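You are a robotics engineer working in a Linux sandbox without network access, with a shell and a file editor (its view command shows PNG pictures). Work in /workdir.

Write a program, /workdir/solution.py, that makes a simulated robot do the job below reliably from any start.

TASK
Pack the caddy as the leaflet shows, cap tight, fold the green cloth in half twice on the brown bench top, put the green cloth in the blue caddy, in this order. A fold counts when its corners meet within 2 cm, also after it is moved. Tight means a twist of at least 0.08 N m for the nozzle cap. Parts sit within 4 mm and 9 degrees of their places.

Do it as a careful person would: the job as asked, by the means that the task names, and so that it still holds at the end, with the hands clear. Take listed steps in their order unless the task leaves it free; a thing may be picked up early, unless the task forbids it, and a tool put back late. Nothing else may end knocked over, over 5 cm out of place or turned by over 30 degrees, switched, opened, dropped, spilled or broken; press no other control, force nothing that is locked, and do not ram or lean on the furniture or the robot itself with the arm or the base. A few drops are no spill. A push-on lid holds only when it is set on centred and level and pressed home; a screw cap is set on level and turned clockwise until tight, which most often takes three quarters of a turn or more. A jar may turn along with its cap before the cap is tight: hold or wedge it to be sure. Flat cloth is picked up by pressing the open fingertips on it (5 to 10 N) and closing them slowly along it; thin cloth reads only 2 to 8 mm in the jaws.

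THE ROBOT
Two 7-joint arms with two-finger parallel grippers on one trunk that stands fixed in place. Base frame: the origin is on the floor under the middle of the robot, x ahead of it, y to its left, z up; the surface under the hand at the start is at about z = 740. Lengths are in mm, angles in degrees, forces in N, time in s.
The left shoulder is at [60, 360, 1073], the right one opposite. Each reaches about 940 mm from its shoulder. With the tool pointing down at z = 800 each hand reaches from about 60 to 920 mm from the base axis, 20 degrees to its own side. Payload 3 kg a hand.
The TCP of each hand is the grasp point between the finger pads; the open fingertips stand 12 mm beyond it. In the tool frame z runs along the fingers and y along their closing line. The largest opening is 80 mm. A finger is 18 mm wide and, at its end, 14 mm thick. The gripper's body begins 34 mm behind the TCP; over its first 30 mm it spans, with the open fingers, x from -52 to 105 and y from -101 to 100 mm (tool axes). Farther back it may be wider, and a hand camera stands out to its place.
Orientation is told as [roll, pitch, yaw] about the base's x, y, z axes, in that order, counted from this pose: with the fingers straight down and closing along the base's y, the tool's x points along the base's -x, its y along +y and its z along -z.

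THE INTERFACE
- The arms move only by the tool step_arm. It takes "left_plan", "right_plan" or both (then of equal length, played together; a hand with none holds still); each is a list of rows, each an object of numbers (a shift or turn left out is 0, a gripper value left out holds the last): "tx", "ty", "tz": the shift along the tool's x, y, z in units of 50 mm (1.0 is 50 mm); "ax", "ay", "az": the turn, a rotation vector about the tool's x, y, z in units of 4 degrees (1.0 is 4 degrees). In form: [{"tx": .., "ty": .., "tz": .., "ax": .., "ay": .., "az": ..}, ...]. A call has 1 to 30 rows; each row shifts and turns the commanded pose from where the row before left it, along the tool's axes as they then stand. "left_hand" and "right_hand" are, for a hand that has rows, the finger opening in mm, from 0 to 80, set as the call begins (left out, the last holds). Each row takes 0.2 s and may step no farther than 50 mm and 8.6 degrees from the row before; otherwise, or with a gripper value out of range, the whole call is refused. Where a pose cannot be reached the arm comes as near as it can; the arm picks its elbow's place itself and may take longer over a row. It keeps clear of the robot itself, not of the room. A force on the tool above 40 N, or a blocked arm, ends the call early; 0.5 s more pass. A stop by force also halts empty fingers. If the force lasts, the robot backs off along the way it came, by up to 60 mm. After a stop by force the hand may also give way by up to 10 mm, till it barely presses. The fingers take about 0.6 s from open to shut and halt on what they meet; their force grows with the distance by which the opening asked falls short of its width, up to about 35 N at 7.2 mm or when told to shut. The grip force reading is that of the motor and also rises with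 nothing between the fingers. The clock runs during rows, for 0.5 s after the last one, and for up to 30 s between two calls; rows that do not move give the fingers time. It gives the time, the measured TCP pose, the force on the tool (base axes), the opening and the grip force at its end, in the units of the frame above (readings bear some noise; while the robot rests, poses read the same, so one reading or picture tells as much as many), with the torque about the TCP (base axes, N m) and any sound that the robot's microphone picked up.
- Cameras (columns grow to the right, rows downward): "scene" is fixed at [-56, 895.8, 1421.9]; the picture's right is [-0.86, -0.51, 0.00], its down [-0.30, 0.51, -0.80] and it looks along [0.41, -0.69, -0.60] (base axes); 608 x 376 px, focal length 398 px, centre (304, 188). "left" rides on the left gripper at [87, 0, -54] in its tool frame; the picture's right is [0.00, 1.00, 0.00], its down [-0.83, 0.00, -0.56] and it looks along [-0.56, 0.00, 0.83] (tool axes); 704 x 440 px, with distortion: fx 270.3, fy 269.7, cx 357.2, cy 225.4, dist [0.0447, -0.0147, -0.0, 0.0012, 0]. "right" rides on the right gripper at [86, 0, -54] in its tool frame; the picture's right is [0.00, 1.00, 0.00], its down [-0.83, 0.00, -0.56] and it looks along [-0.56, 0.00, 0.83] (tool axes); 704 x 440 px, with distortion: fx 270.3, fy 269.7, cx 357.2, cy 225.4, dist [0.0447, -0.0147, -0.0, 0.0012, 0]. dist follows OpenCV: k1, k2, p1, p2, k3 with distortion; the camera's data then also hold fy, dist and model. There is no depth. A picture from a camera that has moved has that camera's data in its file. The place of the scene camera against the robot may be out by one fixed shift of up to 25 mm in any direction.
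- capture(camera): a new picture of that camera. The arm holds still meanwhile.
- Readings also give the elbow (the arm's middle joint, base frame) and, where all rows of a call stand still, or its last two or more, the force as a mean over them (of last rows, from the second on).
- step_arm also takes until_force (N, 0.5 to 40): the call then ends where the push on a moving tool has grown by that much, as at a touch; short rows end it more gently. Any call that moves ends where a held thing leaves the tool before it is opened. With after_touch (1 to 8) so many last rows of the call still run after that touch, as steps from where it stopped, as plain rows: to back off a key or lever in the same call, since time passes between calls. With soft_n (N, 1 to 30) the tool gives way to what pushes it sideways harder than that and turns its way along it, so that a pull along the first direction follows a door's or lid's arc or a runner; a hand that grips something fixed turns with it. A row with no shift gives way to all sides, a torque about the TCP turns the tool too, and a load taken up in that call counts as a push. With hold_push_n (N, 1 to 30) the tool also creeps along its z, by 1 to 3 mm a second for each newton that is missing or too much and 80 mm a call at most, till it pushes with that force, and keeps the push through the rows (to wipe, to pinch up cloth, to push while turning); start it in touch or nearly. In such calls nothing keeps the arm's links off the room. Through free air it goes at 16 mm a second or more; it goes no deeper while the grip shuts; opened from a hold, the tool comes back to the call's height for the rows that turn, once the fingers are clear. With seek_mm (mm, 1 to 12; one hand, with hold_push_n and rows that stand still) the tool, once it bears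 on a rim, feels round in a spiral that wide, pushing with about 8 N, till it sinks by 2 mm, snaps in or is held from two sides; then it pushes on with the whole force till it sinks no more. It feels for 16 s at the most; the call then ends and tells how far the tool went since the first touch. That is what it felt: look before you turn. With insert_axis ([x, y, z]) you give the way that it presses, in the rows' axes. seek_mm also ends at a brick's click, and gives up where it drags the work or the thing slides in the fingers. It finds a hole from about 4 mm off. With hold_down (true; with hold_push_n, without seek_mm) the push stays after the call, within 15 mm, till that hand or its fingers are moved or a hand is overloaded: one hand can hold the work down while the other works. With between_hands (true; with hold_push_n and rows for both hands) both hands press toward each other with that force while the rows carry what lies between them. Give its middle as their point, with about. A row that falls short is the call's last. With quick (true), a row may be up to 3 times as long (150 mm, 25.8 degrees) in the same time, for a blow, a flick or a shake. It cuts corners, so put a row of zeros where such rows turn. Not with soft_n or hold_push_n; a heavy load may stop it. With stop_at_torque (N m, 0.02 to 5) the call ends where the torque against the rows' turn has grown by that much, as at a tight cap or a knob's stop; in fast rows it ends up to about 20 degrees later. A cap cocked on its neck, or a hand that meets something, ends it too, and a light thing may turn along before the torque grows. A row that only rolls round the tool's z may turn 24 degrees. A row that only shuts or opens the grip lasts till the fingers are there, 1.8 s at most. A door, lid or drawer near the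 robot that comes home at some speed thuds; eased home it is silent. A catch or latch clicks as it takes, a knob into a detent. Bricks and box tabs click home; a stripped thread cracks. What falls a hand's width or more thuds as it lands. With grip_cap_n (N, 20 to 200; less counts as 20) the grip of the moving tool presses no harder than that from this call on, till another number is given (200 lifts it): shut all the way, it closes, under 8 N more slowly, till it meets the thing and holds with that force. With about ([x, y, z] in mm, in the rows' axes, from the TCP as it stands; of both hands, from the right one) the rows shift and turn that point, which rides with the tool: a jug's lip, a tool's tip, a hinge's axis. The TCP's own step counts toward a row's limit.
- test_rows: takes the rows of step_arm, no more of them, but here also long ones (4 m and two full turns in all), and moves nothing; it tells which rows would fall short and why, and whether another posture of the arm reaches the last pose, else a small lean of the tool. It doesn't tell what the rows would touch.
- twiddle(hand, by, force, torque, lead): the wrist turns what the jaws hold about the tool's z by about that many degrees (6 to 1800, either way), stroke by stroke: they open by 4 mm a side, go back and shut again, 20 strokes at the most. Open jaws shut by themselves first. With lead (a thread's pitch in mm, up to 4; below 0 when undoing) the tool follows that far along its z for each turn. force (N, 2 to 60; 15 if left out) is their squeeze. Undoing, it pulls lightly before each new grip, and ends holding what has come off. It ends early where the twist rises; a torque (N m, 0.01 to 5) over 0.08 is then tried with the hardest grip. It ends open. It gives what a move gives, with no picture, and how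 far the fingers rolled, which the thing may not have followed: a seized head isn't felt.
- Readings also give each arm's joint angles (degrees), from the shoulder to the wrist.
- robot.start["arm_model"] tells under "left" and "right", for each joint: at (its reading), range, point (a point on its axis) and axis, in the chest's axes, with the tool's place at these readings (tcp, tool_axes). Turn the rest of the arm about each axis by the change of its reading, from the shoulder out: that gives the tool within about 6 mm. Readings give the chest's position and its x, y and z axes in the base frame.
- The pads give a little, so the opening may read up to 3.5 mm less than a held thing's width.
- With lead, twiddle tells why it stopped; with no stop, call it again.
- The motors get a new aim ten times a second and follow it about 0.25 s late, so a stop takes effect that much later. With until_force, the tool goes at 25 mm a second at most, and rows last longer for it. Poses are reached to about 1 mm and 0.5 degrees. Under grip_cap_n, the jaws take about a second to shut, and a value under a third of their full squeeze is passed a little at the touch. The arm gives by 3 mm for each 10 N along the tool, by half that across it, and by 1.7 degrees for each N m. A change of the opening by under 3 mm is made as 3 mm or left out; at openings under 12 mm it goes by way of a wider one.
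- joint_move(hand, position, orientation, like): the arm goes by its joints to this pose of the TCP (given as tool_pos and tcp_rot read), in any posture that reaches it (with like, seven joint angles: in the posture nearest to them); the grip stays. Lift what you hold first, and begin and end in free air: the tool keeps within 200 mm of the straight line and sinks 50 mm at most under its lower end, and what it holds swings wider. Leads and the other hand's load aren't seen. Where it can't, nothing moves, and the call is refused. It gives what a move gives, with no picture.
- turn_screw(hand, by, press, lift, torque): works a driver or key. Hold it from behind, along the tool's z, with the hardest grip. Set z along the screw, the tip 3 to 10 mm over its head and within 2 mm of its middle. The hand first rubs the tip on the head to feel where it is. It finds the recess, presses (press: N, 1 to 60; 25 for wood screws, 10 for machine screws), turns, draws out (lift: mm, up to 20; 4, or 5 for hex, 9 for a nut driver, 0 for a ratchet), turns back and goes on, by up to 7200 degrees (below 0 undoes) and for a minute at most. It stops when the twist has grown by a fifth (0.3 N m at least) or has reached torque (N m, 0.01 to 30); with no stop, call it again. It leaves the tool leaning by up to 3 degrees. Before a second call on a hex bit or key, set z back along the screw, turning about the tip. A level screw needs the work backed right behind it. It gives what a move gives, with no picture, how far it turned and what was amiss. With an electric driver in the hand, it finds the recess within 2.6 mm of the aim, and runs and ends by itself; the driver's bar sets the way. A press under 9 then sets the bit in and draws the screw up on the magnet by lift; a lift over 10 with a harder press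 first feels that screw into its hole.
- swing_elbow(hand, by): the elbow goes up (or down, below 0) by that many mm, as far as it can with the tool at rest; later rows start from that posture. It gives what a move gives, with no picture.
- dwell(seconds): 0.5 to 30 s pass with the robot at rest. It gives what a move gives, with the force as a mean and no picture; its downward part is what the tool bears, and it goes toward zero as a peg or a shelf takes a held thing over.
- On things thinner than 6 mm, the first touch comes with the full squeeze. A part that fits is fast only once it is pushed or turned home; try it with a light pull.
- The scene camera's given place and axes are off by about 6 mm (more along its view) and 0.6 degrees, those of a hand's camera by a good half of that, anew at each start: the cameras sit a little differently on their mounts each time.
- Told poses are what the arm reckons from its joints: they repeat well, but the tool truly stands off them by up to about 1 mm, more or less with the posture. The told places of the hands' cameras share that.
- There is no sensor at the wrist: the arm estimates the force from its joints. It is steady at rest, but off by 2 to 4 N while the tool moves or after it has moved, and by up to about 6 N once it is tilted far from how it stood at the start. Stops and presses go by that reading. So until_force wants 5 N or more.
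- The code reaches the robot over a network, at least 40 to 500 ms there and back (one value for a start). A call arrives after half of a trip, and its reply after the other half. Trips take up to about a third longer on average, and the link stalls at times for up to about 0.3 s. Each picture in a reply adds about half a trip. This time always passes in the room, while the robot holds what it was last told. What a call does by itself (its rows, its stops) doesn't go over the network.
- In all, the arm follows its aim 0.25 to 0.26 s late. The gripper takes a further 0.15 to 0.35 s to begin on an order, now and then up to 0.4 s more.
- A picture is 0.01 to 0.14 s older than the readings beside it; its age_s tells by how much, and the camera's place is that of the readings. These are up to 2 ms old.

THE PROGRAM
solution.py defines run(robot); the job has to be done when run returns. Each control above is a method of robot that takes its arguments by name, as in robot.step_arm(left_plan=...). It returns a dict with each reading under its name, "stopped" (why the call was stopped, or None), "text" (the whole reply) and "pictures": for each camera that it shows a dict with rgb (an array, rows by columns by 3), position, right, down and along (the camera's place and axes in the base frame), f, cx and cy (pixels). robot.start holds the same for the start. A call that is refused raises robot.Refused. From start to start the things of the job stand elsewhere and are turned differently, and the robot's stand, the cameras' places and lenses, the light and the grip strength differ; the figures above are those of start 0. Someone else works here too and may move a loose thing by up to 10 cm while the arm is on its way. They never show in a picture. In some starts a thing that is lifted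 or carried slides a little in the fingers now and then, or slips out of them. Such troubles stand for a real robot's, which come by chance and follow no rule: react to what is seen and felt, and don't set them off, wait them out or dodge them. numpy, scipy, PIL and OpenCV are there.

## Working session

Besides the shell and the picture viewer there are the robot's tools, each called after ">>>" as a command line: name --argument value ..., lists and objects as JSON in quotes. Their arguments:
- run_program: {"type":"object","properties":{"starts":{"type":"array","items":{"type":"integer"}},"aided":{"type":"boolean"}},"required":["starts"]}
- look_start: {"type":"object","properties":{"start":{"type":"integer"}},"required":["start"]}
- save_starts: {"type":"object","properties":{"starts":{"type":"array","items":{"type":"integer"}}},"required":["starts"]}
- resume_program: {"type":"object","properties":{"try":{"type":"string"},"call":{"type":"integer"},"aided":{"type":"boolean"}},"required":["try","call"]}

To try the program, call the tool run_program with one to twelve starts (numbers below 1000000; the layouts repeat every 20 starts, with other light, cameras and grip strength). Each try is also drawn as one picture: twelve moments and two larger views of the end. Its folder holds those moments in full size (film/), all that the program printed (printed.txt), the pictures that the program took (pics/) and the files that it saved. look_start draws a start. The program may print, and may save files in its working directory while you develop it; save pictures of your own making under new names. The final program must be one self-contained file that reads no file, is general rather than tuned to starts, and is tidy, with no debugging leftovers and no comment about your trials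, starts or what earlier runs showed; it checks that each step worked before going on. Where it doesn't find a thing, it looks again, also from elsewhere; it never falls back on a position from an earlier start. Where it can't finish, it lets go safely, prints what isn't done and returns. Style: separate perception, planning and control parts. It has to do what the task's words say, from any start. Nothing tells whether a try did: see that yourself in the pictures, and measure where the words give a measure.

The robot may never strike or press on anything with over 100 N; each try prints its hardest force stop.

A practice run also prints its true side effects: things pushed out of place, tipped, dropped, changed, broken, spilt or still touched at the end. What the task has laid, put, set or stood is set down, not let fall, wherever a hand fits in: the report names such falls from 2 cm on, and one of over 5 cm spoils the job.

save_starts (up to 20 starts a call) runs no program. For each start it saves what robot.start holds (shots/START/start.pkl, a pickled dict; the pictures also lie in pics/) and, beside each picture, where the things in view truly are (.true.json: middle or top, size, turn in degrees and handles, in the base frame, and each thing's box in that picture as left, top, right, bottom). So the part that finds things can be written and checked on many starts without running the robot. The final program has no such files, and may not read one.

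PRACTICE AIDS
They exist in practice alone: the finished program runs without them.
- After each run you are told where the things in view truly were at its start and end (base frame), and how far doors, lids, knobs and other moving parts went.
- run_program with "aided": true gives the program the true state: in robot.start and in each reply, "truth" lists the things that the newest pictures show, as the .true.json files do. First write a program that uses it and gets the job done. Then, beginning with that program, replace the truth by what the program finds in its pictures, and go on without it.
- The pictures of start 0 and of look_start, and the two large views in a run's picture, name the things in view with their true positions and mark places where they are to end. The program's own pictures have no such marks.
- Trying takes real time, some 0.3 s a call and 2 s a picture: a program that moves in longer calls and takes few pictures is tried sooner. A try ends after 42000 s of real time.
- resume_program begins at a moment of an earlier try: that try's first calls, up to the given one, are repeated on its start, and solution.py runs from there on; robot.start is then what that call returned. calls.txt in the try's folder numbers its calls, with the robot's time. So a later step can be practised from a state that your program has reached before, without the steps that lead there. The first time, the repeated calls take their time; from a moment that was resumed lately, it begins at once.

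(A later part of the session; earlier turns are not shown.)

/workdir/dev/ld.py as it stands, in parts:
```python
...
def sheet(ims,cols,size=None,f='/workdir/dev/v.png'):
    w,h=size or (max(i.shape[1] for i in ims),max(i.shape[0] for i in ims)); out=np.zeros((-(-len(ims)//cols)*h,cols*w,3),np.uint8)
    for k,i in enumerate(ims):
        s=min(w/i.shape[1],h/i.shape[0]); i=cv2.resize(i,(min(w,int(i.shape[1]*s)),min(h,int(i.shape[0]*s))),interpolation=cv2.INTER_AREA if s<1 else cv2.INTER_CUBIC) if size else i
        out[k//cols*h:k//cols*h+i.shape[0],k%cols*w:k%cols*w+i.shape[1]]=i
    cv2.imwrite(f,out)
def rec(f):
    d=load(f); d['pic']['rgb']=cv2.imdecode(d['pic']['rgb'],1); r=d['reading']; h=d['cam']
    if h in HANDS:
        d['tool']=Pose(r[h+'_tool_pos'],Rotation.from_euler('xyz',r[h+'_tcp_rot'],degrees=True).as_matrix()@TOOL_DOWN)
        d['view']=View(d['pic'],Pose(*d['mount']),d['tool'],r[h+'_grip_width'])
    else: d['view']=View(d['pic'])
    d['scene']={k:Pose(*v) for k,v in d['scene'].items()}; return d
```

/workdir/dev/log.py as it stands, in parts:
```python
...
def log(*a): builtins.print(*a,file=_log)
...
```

>>> run_program --starts '[260,267,264,263,261,274,269,272]' --aided true

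```text
start 260: the program ran to its end; ended at 237 s after 110 calls; force stops 0; side effects: none; picture: runs/047_start260/film.png
truly, at the start (base frame, mm): square bottle middle [740.0, -323.0, 795.0], turned -169.0 degrees; round brush middle [453.0, -270.0, 808.0], turned -90.0 degrees; flat pencil middle [407.0, -270.0, 806.0], turned -90.0 degrees; clamp pad middle [301.0, -324.0, 770.0], turned -11.0 degrees; clamp pad middle [603.0, -280.0, 770.0], turned -74.0 degrees; nozzle cap middle [601.0, -163.0, 755.0], turned -84.0 degrees; green cloth middle [484.0, 323.0, 741.0], its own corners [[299.0, 512.0, 741.0], [262.0, 192.0, 741.0], [662.0, 142.0, 741.0], [698.0, 461.0, 741.0]], 100% lying open; brown bench top top [595.0, 135.0, 740.0], turned -90.0 degrees; blue caddy top [420.0, -25.0, 746.0], turned -90.0 degrees; green rib middle [371.0, -372.0, 761.0], turned -90.0 degrees; blue caddy middle [420.0, -60.0, 761.0], turned -90.0 degrees; tip block middle [562.0, -391.0, 760.0], turned -90.0 degrees; black rib middle [366.0, -409.0, 761.0], turned -90.0 degrees; red rib middle [376.0, -446.0, 761.0], turned -90.0 degrees; root block middle [578.0, -465.0, 757.0], turned -90.0 degrees; leaflet middle [793.0, -25.0, 873.0], turned -90.0 degrees
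truly, at the end (base frame, mm): square bottle middle [740.0, -323.0, 795.0], turned -169.0 degrees; round brush middle [453.0, -270.0, 808.0], turned -90.0 degrees; flat pencil middle [407.0, -270.0, 806.0], turned -90.0 degrees; clamp pad middle [301.0, -324.0, 770.0], turned -11.0 degrees; clamp pad middle [603.0, -280.0, 770.0], turned -74.0 degrees; nozzle cap middle [601.0, -163.0, 755.0], turned -84.0 degrees; green cloth middle [513.0, 410.0, 745.0], its own corners [[416.0, 476.0, 748.0], [416.0, 476.0, 746.0], [416.0, 492.0, 743.0], [421.0, 489.0, 741.0]], 28% lying open; brown bench top top [595.0, 135.0, 740.0], turned -90.0 degrees; blue caddy top [420.0, -25.0, 746.0], turned -90.0 degrees; tip block middle [562.0, -391.0, 760.0], turned -90.0 degrees; green rib middle [371.0, -372.0, 761.0], turned -90.0 degrees; clamp screw middle [587.0, 648.0, 831.0], turned -89.0 degrees; black rib middle [366.0, -409.0, 761.0], turned -90.0 degrees; upright c-clamp middle [571.0, 647.0, 793.0], turned -89.0 degrees; red rib middle [376.0, -446.0, 761.0], turned -90.0 degrees; blue caddy middle [420.0, -60.0, 761.0], turned -90.0 degrees
Cloth: the arms find no way to slide the cloth
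Cloth: the arms find no way to slide the cloth
gave up

start 267: the program ran to its end; ended at 314 s after 129 calls; force stops 0; side effects: none; picture: runs/047_start267/film.png
truly, at the start (base frame, mm): square bottle middle [681.0, -424.0, 795.0], turned -179.0 degrees; round brush middle [503.0, -420.0, 808.0], turned -90.0 degrees; flat pencil middle [457.0, -420.0, 806.0], turned -90.0 degrees; clamp pad middle [312.0, -386.0, 770.0], turned -76.0 degrees; clamp pad middle [664.0, -269.0, 770.0], turned 138.0 degrees; nozzle cap middle [662.0, -332.0, 755.0], turned -161.0 degrees; green cloth middle [566.0, 160.0, 741.0], its own corners [[352.0, 316.0, 741.0], [369.0, -5.0, 741.0], [771.0, 11.0, 741.0], [755.0, 332.0, 741.0]], 100% lying open; brown bench top top [645.0, -15.0, 740.0], turned -90.0 degrees; blue caddy top [470.0, -175.0, 746.0], turned -90.0 degrees; green rib middle [421.0, -522.0, 761.0], turned -90.0 degrees; blue caddy middle [470.0, -210.0, 761.0], turned -90.0 degrees; black rib middle [416.0, -559.0, 761.0], turned -90.0 degrees; tip block middle [613.0, -540.0, 760.0], turned -90.0 degrees; red rib middle [427.0, -596.0, 761.0], turned -90.0 degrees; blue rib middle [419.0, -633.0, 761.0], turned -90.0 degrees; root block middle [628.0, -615.0, 757.0], turned -90.0 degrees
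truly, at the end (base frame, mm): square bottle middle [681.0, -424.0, 795.0], turned -179.0 degrees; round brush middle [503.0, -420.0, 808.0], turned -90.0 degrees; flat pencil middle [457.0, -420.0, 806.0], turned -90.0 degrees; clamp pad middle [312.0, -386.0, 770.0], turned -76.0 degrees; clamp pad middle [664.0, -269.0, 770.0], turned 138.0 degrees; nozzle cap middle [662.0, -332.0, 755.0], turned -161.0 degrees; green cloth middle [475.0, -191.0, 762.0], its own corners [[392.0, -70.0, 753.0], [386.0, -75.0, 749.0], [505.0, -155.0, 751.0], [457.0, -218.0, 747.0]], 25% lying open; brown bench top top [645.0, -15.0, 740.0], turned -90.0 degrees; blue caddy top [470.0, -175.0, 746.0], turned -90.0 degrees; blue caddy middle [470.0, -210.0, 761.0], turned -90.0 degrees; green rib middle [421.0, -522.0, 761.0], turned -90.0 degrees; black rib middle [416.0, -559.0, 761.0], turned -90.0 degrees; tip block middle [613.0, -540.0, 760.0], turned -90.0 degrees; leaflet middle [850.0, -230.0, 873.0], turned -89.0 degrees; red rib middle [427.0, -596.0, 761.0], turned -90.0 degrees
Cloth: the cloth is not where it was
Cloth: the arm found no way there
gave up

start 264: the program ran to its end; ended at 300 s after 118 calls; force stops 0; side effects: none; picture: runs/047_start264/film.png
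truly, at the start (base frame, mm): square bottle middle [689.0, -250.0, 795.0], turned 81.0 degrees; round brush middle [503.0, -370.0, 808.0], turned -90.0 degrees; flat pencil middle [457.0, -370.0, 806.0], turned -90.0 degrees; clamp pad middle [427.0, -416.0, 770.0], turned -167.0 degrees; clamp pad middle [551.0, -407.0, 770.0], turned -173.0 degrees; nozzle cap middle [646.0, -338.0, 755.0], turned 26.0 degrees; green cloth middle [557.0, 244.0, 741.0], its own corners [[375.0, 436.0, 741.0], [333.0, 118.0, 741.0], [731.0, 60.0, 741.0], [774.0, 379.0, 741.0]], 100% lying open; brown bench top top [645.0, 35.0, 740.0], turned -90.0 degrees; blue caddy top [470.0, -125.0, 746.0], turned -90.0 degrees; yellow rib middle [424.0, -657.0, 761.0], turned -90.0 degrees; white rib middle [414.0, -620.0, 761.0], turned -90.0 degrees; blue rib middle [419.0, -583.0, 761.0], turned -90.0 degrees; red rib middle [427.0, -546.0, 761.0], turned -90.0 degrees; black rib middle [416.0, -509.0, 761.0], turned -90.0 degrees; main spar middle [345.0, -900.0, 758.0], turned -90.0 degrees; hinge spar middle [389.0, -900.0, 758.0], turned -90.0 degrees
truly, at the end (base frame, mm): square bottle middle [689.0, -250.0, 795.0], turned 81.0 degrees; round brush middle [503.0, -370.0, 808.0], turned -90.0 degrees; flat pencil middle [457.0, -370.0, 806.0], turned -90.0 degrees; clamp pad middle [427.0, -416.0, 770.0], turned -167.0 degrees; clamp pad middle [551.0, -407.0, 770.0], turned -173.0 degrees; nozzle cap middle [646.0, -338.0, 755.0], turned 26.0 degrees; green cloth middle [362.0, 349.0, 744.0], its own corners [[261.0, 417.0, 736.0], [262.0, 422.0, 730.0], [284.0, 436.0, 741.0], [289.0, 435.0, 740.0]], 26% lying open; brown bench top top [645.0, 35.0, 740.0], turned -90.0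 degrees; blue caddy top [470.0, -125.0, 746.0], turned -90.0 degrees; iron weight middle [405.0, 575.0, 770.0], turned -90.0 degrees; locating dowel middle [361.0, 670.0, 765.0], turned -90.0 degrees; locating dowel middle [361.0, 715.0, 765.0], turned -90.0 degrees; star knob middle [505.0, 580.0, 750.0], turned -90.0 degrees; star knob middle [505.0, 655.0, 750.0], turned -90.0 degrees; clamp screw middle [637.0, 548.0, 831.0], turned -90.0 degrees; upright c-clamp middle [620.0, 548.0, 793.0], turned -90.0 degrees
Cloth: the cloth is not where it was
Cloth: the cloth is not where it was
gave up

start 263: the program ran to its end; ended at 291 s after 134 calls; force stops 0; side effects: none; picture: runs/047_start263/film.png
truly, at the start (base frame, mm): square bottle middle [709.0, -182.0, 795.0], turned 178.0 degrees; round brush middle [553.0, -320.0, 808.0], turned -90.0 degrees; flat pencil middle [507.0, -320.0, 806.0], turned -90.0 degrees; clamp pad middle [523.0, -282.0, 770.0], turned 5.0 degrees; clamp pad middle [417.0, -320.0, 775.0], turned -90.0 degrees; nozzle cap middle [757.0, -294.0, 755.0], turned -111.0 degrees; green cloth middle [595.0, 295.0, 741.0], its own corners [[363.0, 421.0, 741.0], [421.0, 105.0, 741.0], [818.0, 174.0, 741.0], [759.0, 490.0, 741.0]], 100% lying open; brown bench top top [695.0, 85.0, 740.0], turned -90.0 degrees; blue caddy top [520.0, -75.0, 746.0], turned -90.0 degrees; green rib middle [471.0, -422.0, 761.0], turned -90.0 degrees; tip block middle [662.0, -441.0, 760.0], turned -90.0 degrees; black rib middle [466.0, -459.0, 761.0], turned -90.0 degrees; red rib middle [476.0, -496.0, 761.0], turned -90.0 degrees; blue caddy middle [520.0, -110.0, 761.0], turned -90.0 degrees; root block middle [678.0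, -515.0, 757.0], turned -90.0 degrees; blue rib middle [469.0, -533.0, 761.0], turned -90.0 degrees
truly, at the end (base frame, mm): square bottle middle [709.0, -182.0, 795.0], turned 178.0 degrees; round brush middle [553.0, -320.0, 808.0], turned -90.0 degrees; flat pencil middle [507.0, -320.0, 806.0], turned -90.0 degrees; clamp pad middle [523.0, -282.0, 770.0], turned 5.0 degrees; clamp pad middle [417.0, -320.0, 775.0], turned -90.0 degrees; nozzle cap middle [757.0, -294.0, 755.0], turned -111.0 degrees; green cloth middle [511.0, -46.0, 751.0], its own corners [[418.0, 28.0, 771.0], [413.0, 24.0, 767.0], [432.0, 31.0, 764.0], [434.0, 31.0, 756.0]], 26% lying open; brown bench top top [695.0, 85.0, 740.0], turned -90.0 degrees; blue caddy top [520.0, -75.0, 746.0], turned -90.0 degrees; green rib middle [471.0, -422.0, 761.0], turned -90.0 degrees; blue caddy middle [520.0, -110.0, 761.0], turned -90.0 degrees; black rib middle [466.0, -459.0, 761.0], turned -90.0 degrees; red rib middle [476.0, -496.0, 761.0], turned -90.0 degrees; tip block middle [662.0, -441.0, 760.0], turned -90.0 degrees; blue rib middle [469.0, -533.0, 761.0], turned -90.0 degrees; white rib middle [464.0, -570.0, 761.0], turned -90.0 degrees
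Cloth: the arm found no way there
Cloth: the arm found no way there
gave up

start 261: the program ran to its end; ended at 257 s after 108 calls; force stops 0; side effects: none; picture: runs/047_start261/film.png
truly, at the start (base frame, mm): square bottle middle [778.0, -301.0, 795.0], turned -111.0 degrees; round brush middle [603.0, -320.0, 808.0], turned -90.0 degrees; flat pencil middle [557.0, -320.0, 806.0], turned -90.0 degrees; clamp pad middle [699.0, -323.0, 770.0], turned 32.0 degrees; clamp pad middle [458.0, -361.0, 770.0], turned -160.0 degrees; nozzle cap middle [800.0, -199.0, 755.0], turned -70.0 degrees; green cloth middle [635.0, 307.0, 741.0], its own corners [[418.0, 458.0, 741.0], [441.0, 138.0, 741.0], [843.0, 162.0, 741.0], [820.0, 482.0, 741.0]], 100% lying open; brown bench top top [745.0, 85.0, 740.0], turned -90.0 degrees; blue caddy top [570.0, -75.0, 746.0], turned -90.0 degrees; yellow rib middle [524.0, -607.0, 761.0], turned -90.0 degrees; white rib middle [514.0, -570.0, 761.0], turned -90.0 degrees; main spar middle [445.0, -850.0, 758.0], turned -90.0 degrees; blue rib middle [519.0, -533.0, 761.0], turned -90.0 degrees; hinge spar middle [489.0, -850.0, 758.0], turned -90.0 degrees; red rib middle [526.0, -496.0, 761.0], turned -90.0 degrees; black rib middle [516.0, -459.0, 761.0], turned -90.0 degrees
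truly, at the end (base frame, mm): square bottle middle [778.0, -301.0, 795.0], turned -111.0 degrees; round brush middle [603.0, -320.0, 808.0], turned -90.0 degrees; flat pencil middle [557.0, -320.0, 806.0], turned -90.0 degrees; clamp pad middle [699.0, -323.0, 770.0], turned 32.0 degrees; clamp pad middle [458.0, -361.0, 770.0], turned -160.0 degrees; nozzle cap middle [800.0, -199.0, 755.0], turned -70.0 degrees; green cloth middle [462.0, 331.0, 744.0], its own corners [[369.0, 405.0, 740.0], [360.0, 402.0, 728.0], [377.0, 412.0, 735.0], [381.0, 409.0, 735.0]], 27% lying open; brown bench top top [745.0, 85.0, 740.0], turned -90.0 degrees; blue caddy top [570.0, -75.0, 746.0], turned -90.0 degrees; iron weight middle [505.0, 625.0, 770.0], turned -90.0 degrees; locating dowel middle [461.0, 720.0, 765.0], turned -90.0 degrees; star knob middle [605.0, 630.0, 750.0], turned -90.0 degrees; locating dowel middle [461.0, 765.0, 765.0], turned -90.0 degrees; star knob middle [605.0, 705.0, 750.0], turned -90.0 degrees; clamp screw middle [737.0, 598.0, 831.0], turned -90.0 degrees; upright c-clamp middle [721.0, 598.0, 793.0], turned -90.0 degrees
Cloth: the cloth is not where it was
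Cloth: the cloth is not where it was
gave up

start 274: the program ran to its end; ended at 218 s after 105 calls; force stops 0; side effects: none; picture: runs/047_start274/film.png
truly, at the start (base frame, mm): square bottle middle [821.0, -322.0, 795.0], turned -71.0 degrees; round brush middle [653.0, -370.0, 808.0], turned -90.0 degrees; flat pencil middle [607.0, -370.0, 806.0], turned -90.0 degrees; clamp pad middle [641.0, -408.0, 770.0], turned 3.0 degrees; clamp pad middle [469.0, -349.0, 770.0], turned 117.0 degrees; nozzle cap middle [748.0, -378.0, 755.0], turned -21.0 degrees; green cloth middle [668.0, 198.0, 741.0], its own corners [[478.0, 382.0, 741.0], [449.0, 62.0, 741.0], [850.0, 22.0, 741.0], [879.0, 342.0, 741.0]], 100% lying open; brown bench top top [795.0, 35.0, 740.0], turned -90.0 degrees; blue caddy top [620.0, -125.0, 746.0], turned -90.0 degrees; blue caddy middle [620.0, -160.0, 761.0], turned -90.0 degrees; green rib middle [571.0, -472.0, 761.0], turned -90.0 degrees; black rib middle [566.0, -509.0, 761.0], turned -90.0 degrees; red rib middle [577.0, -546.0, 761.0], turned -90.0 degrees; tip block middle [763.0, -490.0, 760.0], turned -90.0 degrees; blue rib middle [569.0, -583.0, 761.0], turned -90.0 degrees; white rib middle [564.0, -620.0, 761.0], turned -90.0 degrees
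truly, at the end (base frame, mm): square bottle middle [821.0, -322.0, 795.0], turned -71.0 degrees; round brush middle [653.0, -370.0, 808.0], turned -90.0 degrees; flat pencil middle [607.0, -370.0, 806.0], turned -90.0 degrees; clamp pad middle [641.0, -408.0, 770.0], turned 3.0 degrees; clamp pad middle [469.0, -349.0, 770.0], turned 117.0 degrees; nozzle cap middle [748.0, -378.0, 755.0], turned -21.0 degrees; green cloth middle [518.0, 263.0, 744.0], its own corners [[418.0, 334.0, 731.0], [418.0, 332.0, 710.0], [440.0, 339.0, 742.0], [447.0, 338.0, 741.0]], 27% lying open; brown bench top top [795.0, 35.0, 740.0], turned -90.0 degrees; blue caddy top [620.0, -125.0, 746.0], turned -90.0 degrees; iron weight middle [555.0, 575.0, 770.0], turned -90.0 degrees; locating dowel middle [511.0, 670.0, 765.0], turned -90.0 degrees; star knob middle [655.0, 580.0, 750.0], turned -90.0 degrees; locating dowel middle [511.0, 715.0, 765.0], turned -90.0 degrees; clamp screw middle [787.0, 548.0, 831.0], turned -90.0 degrees; upright c-clamp middle [770.0, 548.0, 793.0], turned -90.0 degrees; star knob middle [655.0, 655.0, 750.0], turned -90.0 degrees
Cloth: the cloth is not where it was
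Cloth: the cloth is not where it was
gave up

start 269: the program ran to its end; ended at 205 s after 88 calls; force stops 0; side effects: none; picture: runs/047_start269/film.png
truly, at the start (base frame, mm): square bottle middle [748.0, -347.0, 795.0], turned 155.0 degrees; round brush middle [553.0, -420.0, 808.0], turned -90.0 degrees; flat pencil middle [507.0, -420.0, 806.0], turned -90.0 degrees; clamp pad middle [674.0, -438.0, 770.0], turned 41.0 degrees; clamp pad middle [361.0, -397.0, 770.0], turned 22.0 degrees; nozzle cap middle [616.0, -399.0, 755.0], turned -90.0 degrees; green cloth middle [574.0, 139.0, 741.0], its own corners [[383.0, 322.0, 741.0], [356.0, 2.0, 741.0], [757.0, -37.0, 741.0], [784.0, 284.0, 741.0]], 100% lying open; brown bench top top [695.0, -15.0, 740.0], turned -90.0 degrees; blue caddy top [520.0, -175.0, 746.0], turned -90.0 degrees; blue caddy middle [520.0, -210.0, 761.0], turned -90.0 degrees; green rib middle [471.0, -522.0, 761.0], turned -90.0 degrees; black rib middle [466.0, -559.0, 761.0], turned -90.0 degrees; clamp screw middle [687.0, 498.0, 831.0], turned -90.0 degrees; red rib middle [476.0, -596.0, 761.0], turned -90.0 degrees; upright c-clamp middle [671.0, 498.0, 793.0], turned -90.0 degrees; tip block middle [662.0, -541.0, 760.0], turned -90.0 degrees
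truly, at the end (base frame, mm): square bottle middle [748.0, -347.0, 795.0], turned 155.0 degrees; round brush middle [553.0, -420.0, 808.0], turned -90.0 degrees; flat pencil middle [507.0, -420.0, 806.0], turned -90.0 degrees; clamp pad middle [674.0, -438.0, 770.0], turned 41.0 degrees; clamp pad middle [361.0, -397.0, 770.0], turned 22.0 degrees; nozzle cap middle [616.0, -399.0, 755.0], turned -90.0 degrees; green cloth middle [607.0, 242.0, 744.0], its own corners [[714.0, 182.0, 751.0], [724.0, 183.0, 741.0], [695.0, 166.0, 743.0], [689.0, 169.0, 741.0]], 28% lying open; brown bench top top [695.0, -15.0, 740.0], turned -90.0 degrees; blue caddy top [520.0, -175.0, 746.0], turned -90.0 degrees; clamp screw middle [687.0, 498.0, 831.0], turned -90.0 degrees; upright c-clamp middle [671.0, 498.0, 793.0], turned -90.0 degrees; blue caddy middle [520.0, -210.0, 761.0], turned -90.0 degrees; star knob middle [555.0, 530.0, 750.0], turned -90.0 degrees; iron weight middle [455.0, 525.0, 770.0], turned -90.0 degrees; upright c-clamp middle [671.0, 573.0, 793.0], turned -90.0 degrees; star knob middle [555.0, 605.0, 750.0], turned -90.0 degrees
Cloth: the cloth is not where it was
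Cloth: the cloth is not where it was
gave up

start 272: the program ran to its end; ended at 259 s after 109 calls; force stops 0; side effects: none; picture: runs/047_start272/film.png
truly, at the start (base frame, mm): square bottle middle [652.0, -299.0, 795.0], turned 121.0 degrees; round brush middle [503.0, -320.0, 808.0], turned -90.0 degrees; flat pencil middle [457.0, -320.0, 806.0], turned -90.0 degrees; clamp pad middle [412.0, -320.0, 775.0], turned -90.0 degrees; clamp pad middle [367.0, -320.0, 775.0], turned -90.0 degrees; nozzle cap middle [657.0, -205.0, 755.0], turned -156.0 degrees; green cloth middle [537.0, 325.0, 741.0], its own corners [[353.0, 515.0, 741.0], [314.0, 196.0, 741.0], [713.0, 143.0, 741.0], [752.0, 462.0, 741.0]], 100% lying open; brown bench top top [645.0, 85.0, 740.0], turned -90.0 degrees; blue caddy top [470.0, -75.0, 746.0], turned -90.0 degrees; blue caddy middle [470.0, -110.0, 761.0], turned -90.0 degrees; green rib middle [421.0, -422.0, 761.0], turned -90.0 degrees; clamp screw middle [637.0, 598.0, 831.0], turned -90.0 degrees; tip block middle [613.0, -440.0, 760.0], turned -90.0 degrees; black rib middle [416.0, -459.0, 761.0], turned -90.0 degrees; upright c-clamp middle [620.0, 598.0, 793.0], turned -90.0 degrees; red rib middle [427.0, -496.0, 761.0], turned -90.0 degrees
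truly, at the end (base frame, mm): square bottle middle [652.0, -299.0, 795.0], turned 121.0 degrees; round brush middle [503.0, -320.0, 808.0], turned -90.0 degrees; flat pencil middle [457.0, -320.0, 806.0], turned -90.0 degrees; clamp pad middle [412.0, -320.0, 775.0], turned -90.0 degrees; clamp pad middle [367.0, -320.0, 775.0], turned -90.0 degrees; nozzle cap middle [657.0, -205.0, 755.0], turned -156.0 degrees; green cloth middle [365.0, 349.0, 744.0], its own corners [[269.0, 424.0, 747.0], [258.0, 419.0, 736.0], [282.0, 434.0, 741.0], [289.0, 432.0, 740.0]], 27% lying open; brown bench top top [645.0, 85.0, 740.0], turned -90.0 degrees; blue caddy top [470.0, -75.0, 746.0], turned -90.0 degrees; iron weight middle [405.0, 625.0, 770.0], turned -90.0 degrees; locating dowel middle [361.0, 720.0, 765.0], turned -90.0 degrees; star knob middle [505.0, 630.0, 750.0], turned -90.0 degrees; locating dowel middle [361.0, 765.0, 765.0], turned -90.0 degrees; star knob middle [505.0, 705.0, 750.0], turned -90.0 degrees; clamp screw middle [637.0, 598.0, 831.0], turned -90.0 degrees; upright c-clamp middle [620.0, 598.0, 793.0], turned -90.0 degrees
Cloth: the cloth is not where it was
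Cloth: the cloth is not where it was
gave up
```

```bash
cd /workdir && cat > dev/cl.sh <<'EOF'
#!/bin/bash
# cl.sh RUN pattern : cloth log
for d in /workdir/runs/$1*; do echo "-- ${d##*/}"; grep -E "^(${2:-find_cloth|first_fold|second_fold|stowing|shoves|far_corners|!!|== REC|clamp|   REFUSED})" $d/log.txt | sed -E 's/np.float64//g; s/array//g; s/ +/ /g; s/, /,/g; s/\[[0-9.]+s\]//; s/\. / /g; s/\.\]/]/g' | sed -E "${3:-}" | cut -c1-${W:-260}; done
EOF
chmod +x dev/cl.sh; dev/cl.sh 047 'find_cloth.*(SPREAD|FOLD1)|far_corners|clamp' 's/err .*own/own/; s/full [0-9.]+//'
```

```text
-- 047_start260
find_cloth size [417.7 170.3]  centre [508.3 224 ] head 0.1 own [[294,152,741],[301,147,742],[700,152,753],[695,155,741]] FOLD1 [[7,-5],[5,-3]] 
find_cloth size [386.7 164.7]  centre [424.3 358.6] head -1.7 own [[227,289,709],[221,284,722],[607,275,743],[601,278,741]] FOLD1 [[-6,-5],[6,-3]] 
find_cloth size [395.3 165.2]  centre [424.4 371.2] head 0.7 own [[224,290,731],[229,287,738],[612,296,743],[606,299,741]] FOLD1 [[5,-3],[6,-3]] 
find_cloth size [394.9 164.5]  centre [426.4 380.1] head 3.7 own [[231,288,735],[236,285,741],[617,315,743],[611,318,741]] FOLD1 [[5,-3],[6,-3]] 
clamp w [2.4,2.6] own [[217,298,746],[221,294,748],[618,319,743],[612,322,741]] 
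far_corners {'right': ([594.,308.,0]),'left': ([598.,479.,0])} own [[506,291,822],[510,289,810],[591,313,743],[586,316,741]] 
far_corners {'right': ([597.,319.,0]),'left': ([602.5,483 ,0 ])} own [[547,320,765],[551,319,757],[595,323,742],[589,326,741]] 
find_cloth size [205.1 170.5]  centre [510.4 409.3] head -0.0 own [[601,344,757],[604,344,753],[606,328,743],[600,332,741]] SPREAD 21.8 [[6,-4,2],[4,12,12],[1,12,16]] 
find_cloth size [209.5 173.8]  centre [515.7 408.3] head -179.4 own [[416,476,748],[416,476,746],[416,492,743],[421,489,741]] SPREAD 16.8 [[-5,3,2],[-5,-13,5],[-5,-13,7]] 
find_cloth size [208.6 173.6]  centre [515.1 408.8] head -179.4 own [[416,476,748],[416,476,746],[416,492,743],[421,489,741]] SPREAD 16.8 [[-5,3,2],[-5,-13,5],[-5,-13,7]] 
-- 047_start261
find_cloth size [408.5 165.2]  centre [627.8 214.5] head -0.7 own [[419,140,741],[425,135,742],[826,137,743],[821,139,741]] FOLD1 [[6,-5],[5,-2]] 
find_cloth size [397.9 164.8]  centre [573.3 218 ] head 1.6 own [[374,137,716],[374,133,726],[769,147,743],[763,149,741]] FOLD1 [[0,-4],[6,-2]] 
clamp w [2.8,2.4] own [[368,145,750],[367,137,754],[767,147,743],[762,149,741]] 
far_corners {'right': ([706.,136.,0]),'left': ([712.,303.,0])} own [[628,152,835],[630,144,838],[705,140,743],[700,143,741]] 
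far_corners {'right': ([704.,142.,0]),'left': ([711 ,301.9,0 ])} own [[664,161,781],[664,152,784],[703,146,742],[698,148,741]] 
find_cloth size [201.7 166.1]  centre [620.4 226.9] head 1.7 own [[713,155,751],[727,160,749],[709,150,743],[704,153,741]] SPREAD 25.3 [[5,-3,2],[23,7,8],[9,2,10]] 
find_cloth size [208.7 169.4]  centre [464.7 330.8] head -179.9 own [[373,406,746],[361,404,738],[379,413,739],[384,410,739]] SPREAD 23.8 [[18,9,1],[23,6,1],[12,2,8]] 
find_cloth size [204.8 168.8]  centre [463.6 330.2] head -179.7 own [[369,405,740],[360,402,728],[377,412,735],[381,409,735]] SPREAD 23.2 [[17,10,7],[21,7,7],[9,3,12]] 
find_cloth size [204.8 168.9]  centre [463.6 329.9] head -179.7 own [[369,405,740],[360,402,728],[377,412,735],[381,409,735]] SPREAD 23.2 [[17,10,7],[21,7,7],[9,3,12]] 
-- 047_start263
find_cloth size [408 163.8]  centre [557 179.2] head -0.7 own [[347,106,741],[352,101,741],[755,102,743],[750,106,741]] FOLD1 [[5,-4]] 
find_cloth size [399.4 163.5]  centre [519.4 233.7] head 1.6 own [[326,155,714],[324,149,724],[713,161,743],[709,165,741]] FOLD1 [[-2,-6],[4,-4]] 
clamp w [2.8,2.6] own [[327,169,745],[316,151,751],[708,160,743],[702,164,741]] 
far_corners {'right': ([687.,158.,0]),'left': ([690.,325.,0])} own [[615,170,826],[616,159,843],[686,162,743],[680,166,741]] 
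far_corners {'right': ([690.,160.,0]),'left': ([696 ,324.1,0 ])} own [[640,185,770],[639,173,787],[689,164,742],[683,168,741]] 
find_cloth size [203.4 168.1]  centre [633.5 253.2] head -6.5 own [[723,176,748],[716,169,741],[706,167,743],[700,171,741]] SPREAD 24.6 [[-16,2,0],[-10,-2,2],[7,7,7]] 
find_cloth size [206.7 168.8]  centre [416.9 276.2] head -176.9 own [[311,339,740],[316,346,733],[329,350,743],[335,347,741]] SPREAD 25.3 [[-5,-7,7],[19,1,8],[13,4,10]] 
find_cloth size [205.7 169.7]  centre [414.1 273.2] head -178.8 own [[308,339,725],[316,345,716],[330,351,738],[336,347,739]] SPREAD 32.3 [[-8,-6,9],[14,6,22],[20,2,23]] 
clamp w [4.0,3.8] own [[302,334,757],[306,337,753],[329,346,754],[336,343,752]] 
-- 047_start264
find_cloth size [407.6 164.1]  centre [530.3 164.5] head -0.2 own [[322,86,741],[328,83,742],[730,88,743],[724,90,741]] FOLD1 [[6,-3],[6,-2]] 
find_cloth size [390.9 164.1]  centre [472.2 301.4] head 0.2 own [[277,222,713],[274,219,725],[662,226,743],[657,228,741]] FOLD1 [[-3,-3],[5,-2]] 
clamp w [3.1,2.6] own [[278,239,747],[264,227,753],[662,226,743],[657,228,741]] 
far_corners {'right': ([638.,220.,0]),'left': ([644.5,386 ,0 ])} own [[562,240,827],[563,237,844],[637,224,743],[633,226,741]] 
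far_corners {'right': ([638.,222.,0]),'left': ([645 ,382.1,0 ])} own [[593,244,769],[593,240,787],[637,223,743],[633,225,741]] 
find_cloth size [193.7 169.4]  centre [558.3 308.4] head 0.7 own [[656,248,746],[650,239,743],[645,229,743],[640,230,741]] SPREAD 24.6 [[10,9,2],[5,-1,2],[16,18,5]] 
find_cloth size [202.8 166.2]  centre [557.1 303.5] head -178.4 own [[451,367,746],[451,373,741],[473,388,743],[479,387,741]] SPREAD 34.8 [[28,14,0],[22,15,2],[0,-6,5]] 
find_cloth size [198.9 170.8]  centre [362.4 350.4] head 176.6 own [[261,417,736],[262,422,730],[284,436,741],[289,435,740]] SPREAD 33.5 [[-1,-5,6],[27,13,10],[22,14,11]] 
find_cloth size [198.7 171.4]  centre [362.4 350 ] head 176.6 own [[261,417,736],[262,422,730],[284,436,741],[289,435,740]] SPREAD 33.5 [[-1,-5,6],[27,13,10],[22,14,11]] 
-- 047_start267
find_cloth size [408 163.6]  centre [532.5 111.8] head -0.3 own [[321,40,741],[329,32,741],[730,37,743],[723,42,741]] FOLD1 [[7,-5]] 
find_cloth size [400.6 163.2]  centre [469.8 291.4] head 1.0 own [[275,217,714],[273,209,728],[661,218,743],[655,223,741]] FOLD1 [[-2,-8],[6,-5]] 
clamp w [2.7,2.7] own [[276,231,746],[269,211,753],[661,218,743],[655,223,741]] 
far_corners {'right': ([640.,218.,0]),'left': ([648.,387.,0])} own [[564,234,828],[566,217,840],[638,221,743],[632,226,741]] 
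far_corners {'right': ([638.,227.,0]),'left': ([657.,383.,0])} own [[594,247,770],[594,230,783],[634,223,743],[629,228,741]] 
find_cloth size [200.9 166 ]  centre [601.9 307.8] head -4.9 own [[684,228,756],[688,230,747],[674,227,743],[669,231,741]] SPREAD 21.4 [[5,-4,2],[19,-1,6],[15,-3,15]] 
find_cloth size [200.9 165.7]  centre [600.6 307.9] head -5.0 own [[684,228,756],[688,230,747],[674,227,743],[669,231,741]] SPREAD 21.4 [[5,-4,2],[19,-1,6],[15,-3,15]] 
find_cloth size [208.5 164.3]  centre [601.2 302.3] head -178.3 own [[495,374,748],[489,373,741],[519,382,743],[525,378,741]] SPREAD 36.3 [[36,5,0],[30,9,2],[6,1,7]] 
find_cloth size [207.6 167.7]  centre [370.6 321.1] head 177.9 own [[267,396,738],[271,394,721],[291,402,743],[297,398,741]] SPREAD 33.0 [[-4,2,17],[26,4,20],[20,8,22]] 
clamp w [3.6,2.7] own [[268,396,755],[270,386,751],[293,403,743],[298,399,741]] 
-- 047_start269
find_cloth size [407.5 163.4]  centre [577.8 114.1] head -0.6 own [[367,42,741],[373,35,741],[776,37,743],[769,40,741]] FOLD1 [[7,-3]] 
find_cloth size [396.6 164.1]  centre [518.8 233.4] head 0.5 own [[327,159,711],[322,152,724],[710,157,743],[704,160,741]] FOLD1 [[-5,-7],[6,-3]] 
clamp w [3.0,3.0] own [[327,176,744],[314,155,751],[708,157,743],[702,160,741]] 
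far_corners {'right': ([686.,155.,0]),'left': ([694.,321.,0])} own [[615,175,824],[616,163,843],[684,158,743],[678,161,741]] 
far_corners {'right': ([688 ,160.8,0 ]),'left': ([688.,316.,0])} own [[636,187,768],[635,174,788],[687,162,743],[680,165,741]] 
find_cloth size [208.3 165.5]  centre [609.3 242.8] head 6.2 own [[714,182,751],[724,183,741],[695,166,743],[689,169,741]] SPREAD 37.7 [[-35,-14,0],[-29,-17,2],[-10,-1,10]] 
find_cloth size [208 163.8]  centre [609 243] head 6.3 own [[714,182,751],[724,183,741],[695,166,743],[689,169,741]] SPREAD 37.7 [[-35,-14,0],[-29,-17,2],[-10,-1,10]] 
-- 047_start272
find_cloth size [408.5 164.1]  centre [530.3 215.5] head -0.3 own [[320,139,741],[326,134,742],[729,138,743],[722,139,741]] FOLD1 [[6,-5],[7,-1]] 
find_cloth size [391.2 164.7]  centre [473.8 304.2] head 1.4 own [[277,222,713],[274,218,725],[664,231,743],[658,232,741]] FOLD1 [[-3,-4],[6,-1]] 
clamp w [3.0,3.0] own [[279,240,741],[264,225,748],[640,222,743],[634,223,741]] 
far_corners {'right': ([640.,218.,0]),'left': ([649.,387.,0])} own [[562,239,817],[564,233,837],[637,222,743],[631,223,741]] 
far_corners {'right': ([640.,219.,0]),'left': ([648 ,387.8,0 ])} own [[597,244,763],[597,237,783],[638,222,743],[631,223,741]] 
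find_cloth size [203.4 166.6]  centre [565.9 298.8] head 5.7 own [[667,235,752],[680,242,746],[657,224,743],[650,225,741]] SPREAD 34.8 [[7,-1,2],[30,17,5],[17,10,11]] 
find_cloth size [206.6 168.6]  centre [568.7 299.3] head 178.3 own [[473,375,752],[460,371,746],[485,385,743],[491,383,741]] SPREAD 33.6 [[-6,2,2],[-31,-12,5],[-18,-8,11]] 
find_cloth size [209.6 165.8]  centre [362.8 346.9] head 179.9 own [[269,424,747],[258,419,736],[282,434,741],[289,432,740]] SPREAD 33.9 [[31,13,4],[24,15,5],[11,5,11]] 
find_cloth size [209.9 165.2]  centre [362.5 346.9] head 179.7 own [[269,424,747],[258,419,736],[282,434,741],[289,432,740]] SPREAD 33.9 [[31,13,4],[24,15,5],[11,5,11]] 
-- 047_start274
find_cloth size [407.5 162.7]  centre [658.8 126.3] head -0.3 own [[449,51,741],[456,46,742],[858,51,743],[851,52,741]] FOLD1 [[7,-5],[7,-1]] 
find_cloth size [392.7 163.6]  centre [624.3 163.5] head 1.3 own [[426,83,714],[424,79,726],[817,92,743],[810,93,741]] FOLD1 [[-2,-4],[7,-1]] 
clamp w [3.0,2.7] own [[427,100,746],[417,82,752],[817,92,743],[810,93,741]] 
far_corners {'right': ([719.,83.,0]),'left': ([723.,247.,0])} own [[646,103,830],[648,92,846],[717,86,743],[711,87,741]] 
far_corners {'right': ([719.,85.,0]),'left': ([722.,249.,0])} own [[675,111,772],[675,100,788],[717,87,743],[711,88,741]] 
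find_cloth size [206 163.2]  centre [667.4 163.7] head 0.7 own [[759,92,747],[775,94,742],[735,89,742],[728,89,741]] SPREAD 47.3 [[47,5,1],[7,0,1],[31,3,6]] 
find_cloth size [205.9 163.1]  centre [665.9 163.5] head 0.3 own [[759,92,747],[775,94,742],[735,89,742],[728,89,741]] SPREAD 47.3 [[47,5,1],[7,0,1],[31,3,6]] 
find_cloth size [206.5 168.1]  centre [522.3 262.3] head 177.6 own [[426,337,732],[425,335,710],[448,341,742],[455,340,741]] SPREAD 43.4 [[1,2,22],[30,5,31],[23,6,32]] 
find_cloth size [206.6 167.5]  centre [517.2 261.6] head 179.6 own [[418,334,731],[418,332,710],[440,339,742],[447,338,741]] SPREAD 42.9 [[0,2,21],[29,6,31],[22,7,32]] 
```

```bash
cd /workdir && for d in runs/03[0-3]_start*; do echo "-- $d"; grep -E "^(EDGE|hem|d1|d2|open|d3|FOLD2|FINAL|c1)" $d/printed.txt | sed -E 's/ +/ /g; s/, /,/g; s/\.0//g' | cut -c1-210 | head -8; done 2>/dev/null | head -70
```

```text
-- runs/030_start114
-- runs/030_start25
-- runs/030_start5
-- runs/030_start55
-- runs/030_start67
-- runs/030_start92
-- runs/031_start14
-- runs/031_start180
-- runs/031_start185
-- runs/031_start27
-- runs/031_start32
-- runs/031_start40
-- runs/031_start5
-- runs/031_start55
-- runs/032_start112
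-- runs/032_start149
-- runs/032_start184
-- runs/032_start20
-- runs/032_start34
-- runs/032_start49
-- runs/032_start5
-- runs/032_start65
-- runs/032_start7
-- runs/032_start81
-- runs/033_start3
-- runs/033_start4
-- runs/033_start8
```

```bash
cd /workdir && ls runs/032_start112 | head -30; for d in runs/032_start{112,20,34,184}; do echo "-- $d"; cat $d/log.txt 2>/dev/null | grep -E "^(EDGE|hem|d1|d2|open|d3|FOLD2|FINAL|c1|far)" | sed -E 's/ +/ /g; s/, /,/g; s/\.0//g' | cut -c1-230 | head -12; done;  grep -A12 "^clamp" runs/047_start263/log.txt | head -16 | sed -E 's/np.float64//g; s/ +/ /g; s/, /,/g; s/q\[[-0-9,]*\]//g' | cut -c1-200
```

```text
a2l.pkl
a2l.png
a2r.pkl
a2r.png
br.pkl
br.png
c0l.pkl
c0l.png
c0r.pkl
c0r.png
c1l.pkl
c1l.png
c1r.pkl
c1r.png
calls.txt
d0l.pkl
d0l.png
d1l.pkl
d1l.png
d2l.pkl
d2l.png
d3l.pkl
d3l.png
film
film.png
log.txt
pics
printed.txt
solution.py
-- runs/032_start112
EDGE [-27.5 408. 0. ] [-29.7 210. 0. ] 410 [319.5 2.5 0. ] droop [729. 720.]
hem 10 ins 16.5
far [554.5 415.5 0. ] [549. 223. 0.]
far [557.5 422.5 0. ] [546. 235. 0.]
FOLD2 20.2 [[-8,1,6],[-10,-6,6],[0,0,0],[5,7,2]]
-- runs/032_start20
-- runs/032_start34
EDGE [-27.6 268. 0. ] [-29.1 71. 0. ] 270 [319.6 2. 0. ] droop [729. 714.]
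hem 2 ins 13
far [705. 275. 0.] [702. 81. 0.]
far [711.5 282. 0. ] [696. 90. 0.]
FOLD2 15.2 [[1,8,5],[-7,3,7],[0,0,0],[7,6,2]]
EDGE [-26. 104. 0.] [-26.7 263.8 0. ] spread 16.4 droop [732. 738. 742. 733.]
FINAL 18.5 [[-96,106,755],[-92,104,759],[-82,99,761],[-94,101,747]]
-- runs/032_start184
clamp w [2.8,2.6] own [[327,169,745],[316,151,751],[708,160,743],[702,164,741]] [0.3s]
 #52 step_ t130(449) play r [616.9,166.6,827.5] [0.0,45.2,-84.0] F[-2.1,10.0,-0.9] w2.8  l [616.1,286.6,825.9] [-0.2,45.2,89.7] F[-0.3,-8.9,3.7] w2.6  
 #53 pic v012 step>fold_strip>far_corners>look
 #54 pic v013 step>fold_strip>far_corners>look
far_corners {'right': array([687.,158.,0.]),'left': array([690.,325.,0.])} own [[615,170,826],[616,159,843],[686,162,743],[680,166,741]] [0.5s]
 #55 step_ t134(481) fold_strip r [641.0,181.0,771.5] [0.4,45.4,-90.8] F[0.0,12.0,0.1] w2.8  l [650.5,302.0,770.4] [0.7,45.2,89.5] F[0.4,-12.1,3.8] w2.6  
 #56 pic v014 step>fold_strip>far_corners>look
 #57 pic v015 step>fold_strip>far_corners>look
far_corners {'right': array([690.,160.,0.]),'left': array([696. ,324.1,0. ])} own [[640,185,770],[639,173,787],[689,164,742],[683,168,741]] [0.5s]
 #58 step_ t136(517) fold_strip r [653.1,183.6,766.6] [0.2,45.2,-91.9] F[-0.1,12.5,1.1] w2.8  l [664.6,304.8,767.1] [0.7,45.3,88.3] F[-4.7,-12.8,7.0] w2.6  
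 #59 step_ t139(560) grip r [653.4,185.1,768.1] [0.2,45.2,-91.8] F[-0.9,1.0,-2.0] w17.8  l [665.3,302.2,768.8] [0.6,45.4,88.3] F[-0.3,1.6,2.2] w17.6  
 #60 step_ t143(589) fold_strip r [653.2,178.8,893.6] [13.6,44.0,-82.6] F[-0.5,0.0,-2.3] w17.8  l [664.1,311.8,895.4] [-13.3,43.9,78.6] F[1.7,0.8,2.8] w17.6  
 #61 step_ t146(597) enter r [479.0,-279.3,1049.8] [0.0,-0.3,0.1] F[1.2,1.3,0.0] w17.8  
--
clamp w [4.0,3.8] own [[302,334,757],[306,337,753],[329,346,754],[336,343,752]] [0.3s]
 #98 step_ t248(976) play r [554.3,37.0,998.9] [-1.5,34.2,-79.3] F[-0.7,16.6,-0.9] w4.0  l [554.9,151.4,999.7] [0.2,46.0,90.1] F[0.4,-11.3,0.4] w3.8  
```

```bash
cd /workdir && cat > /tmp/v.py <<'EOF'
exec(open('/workdir/dev/ld.py').read())
fs=sys.argv[2:]; ims=[np.uint8(rec(f)['view'].rgb[...,::-1]) for f in fs]; sheet(ims,int(sys.argv[1]))
EOF
python3 /tmp/v.py 2 runs/047_start263/v014.pkl runs/047_start263/v015.pkl runs/047_start263/v016.pkl runs/047_start274/v016.pkl
```

```text
(no output)
```

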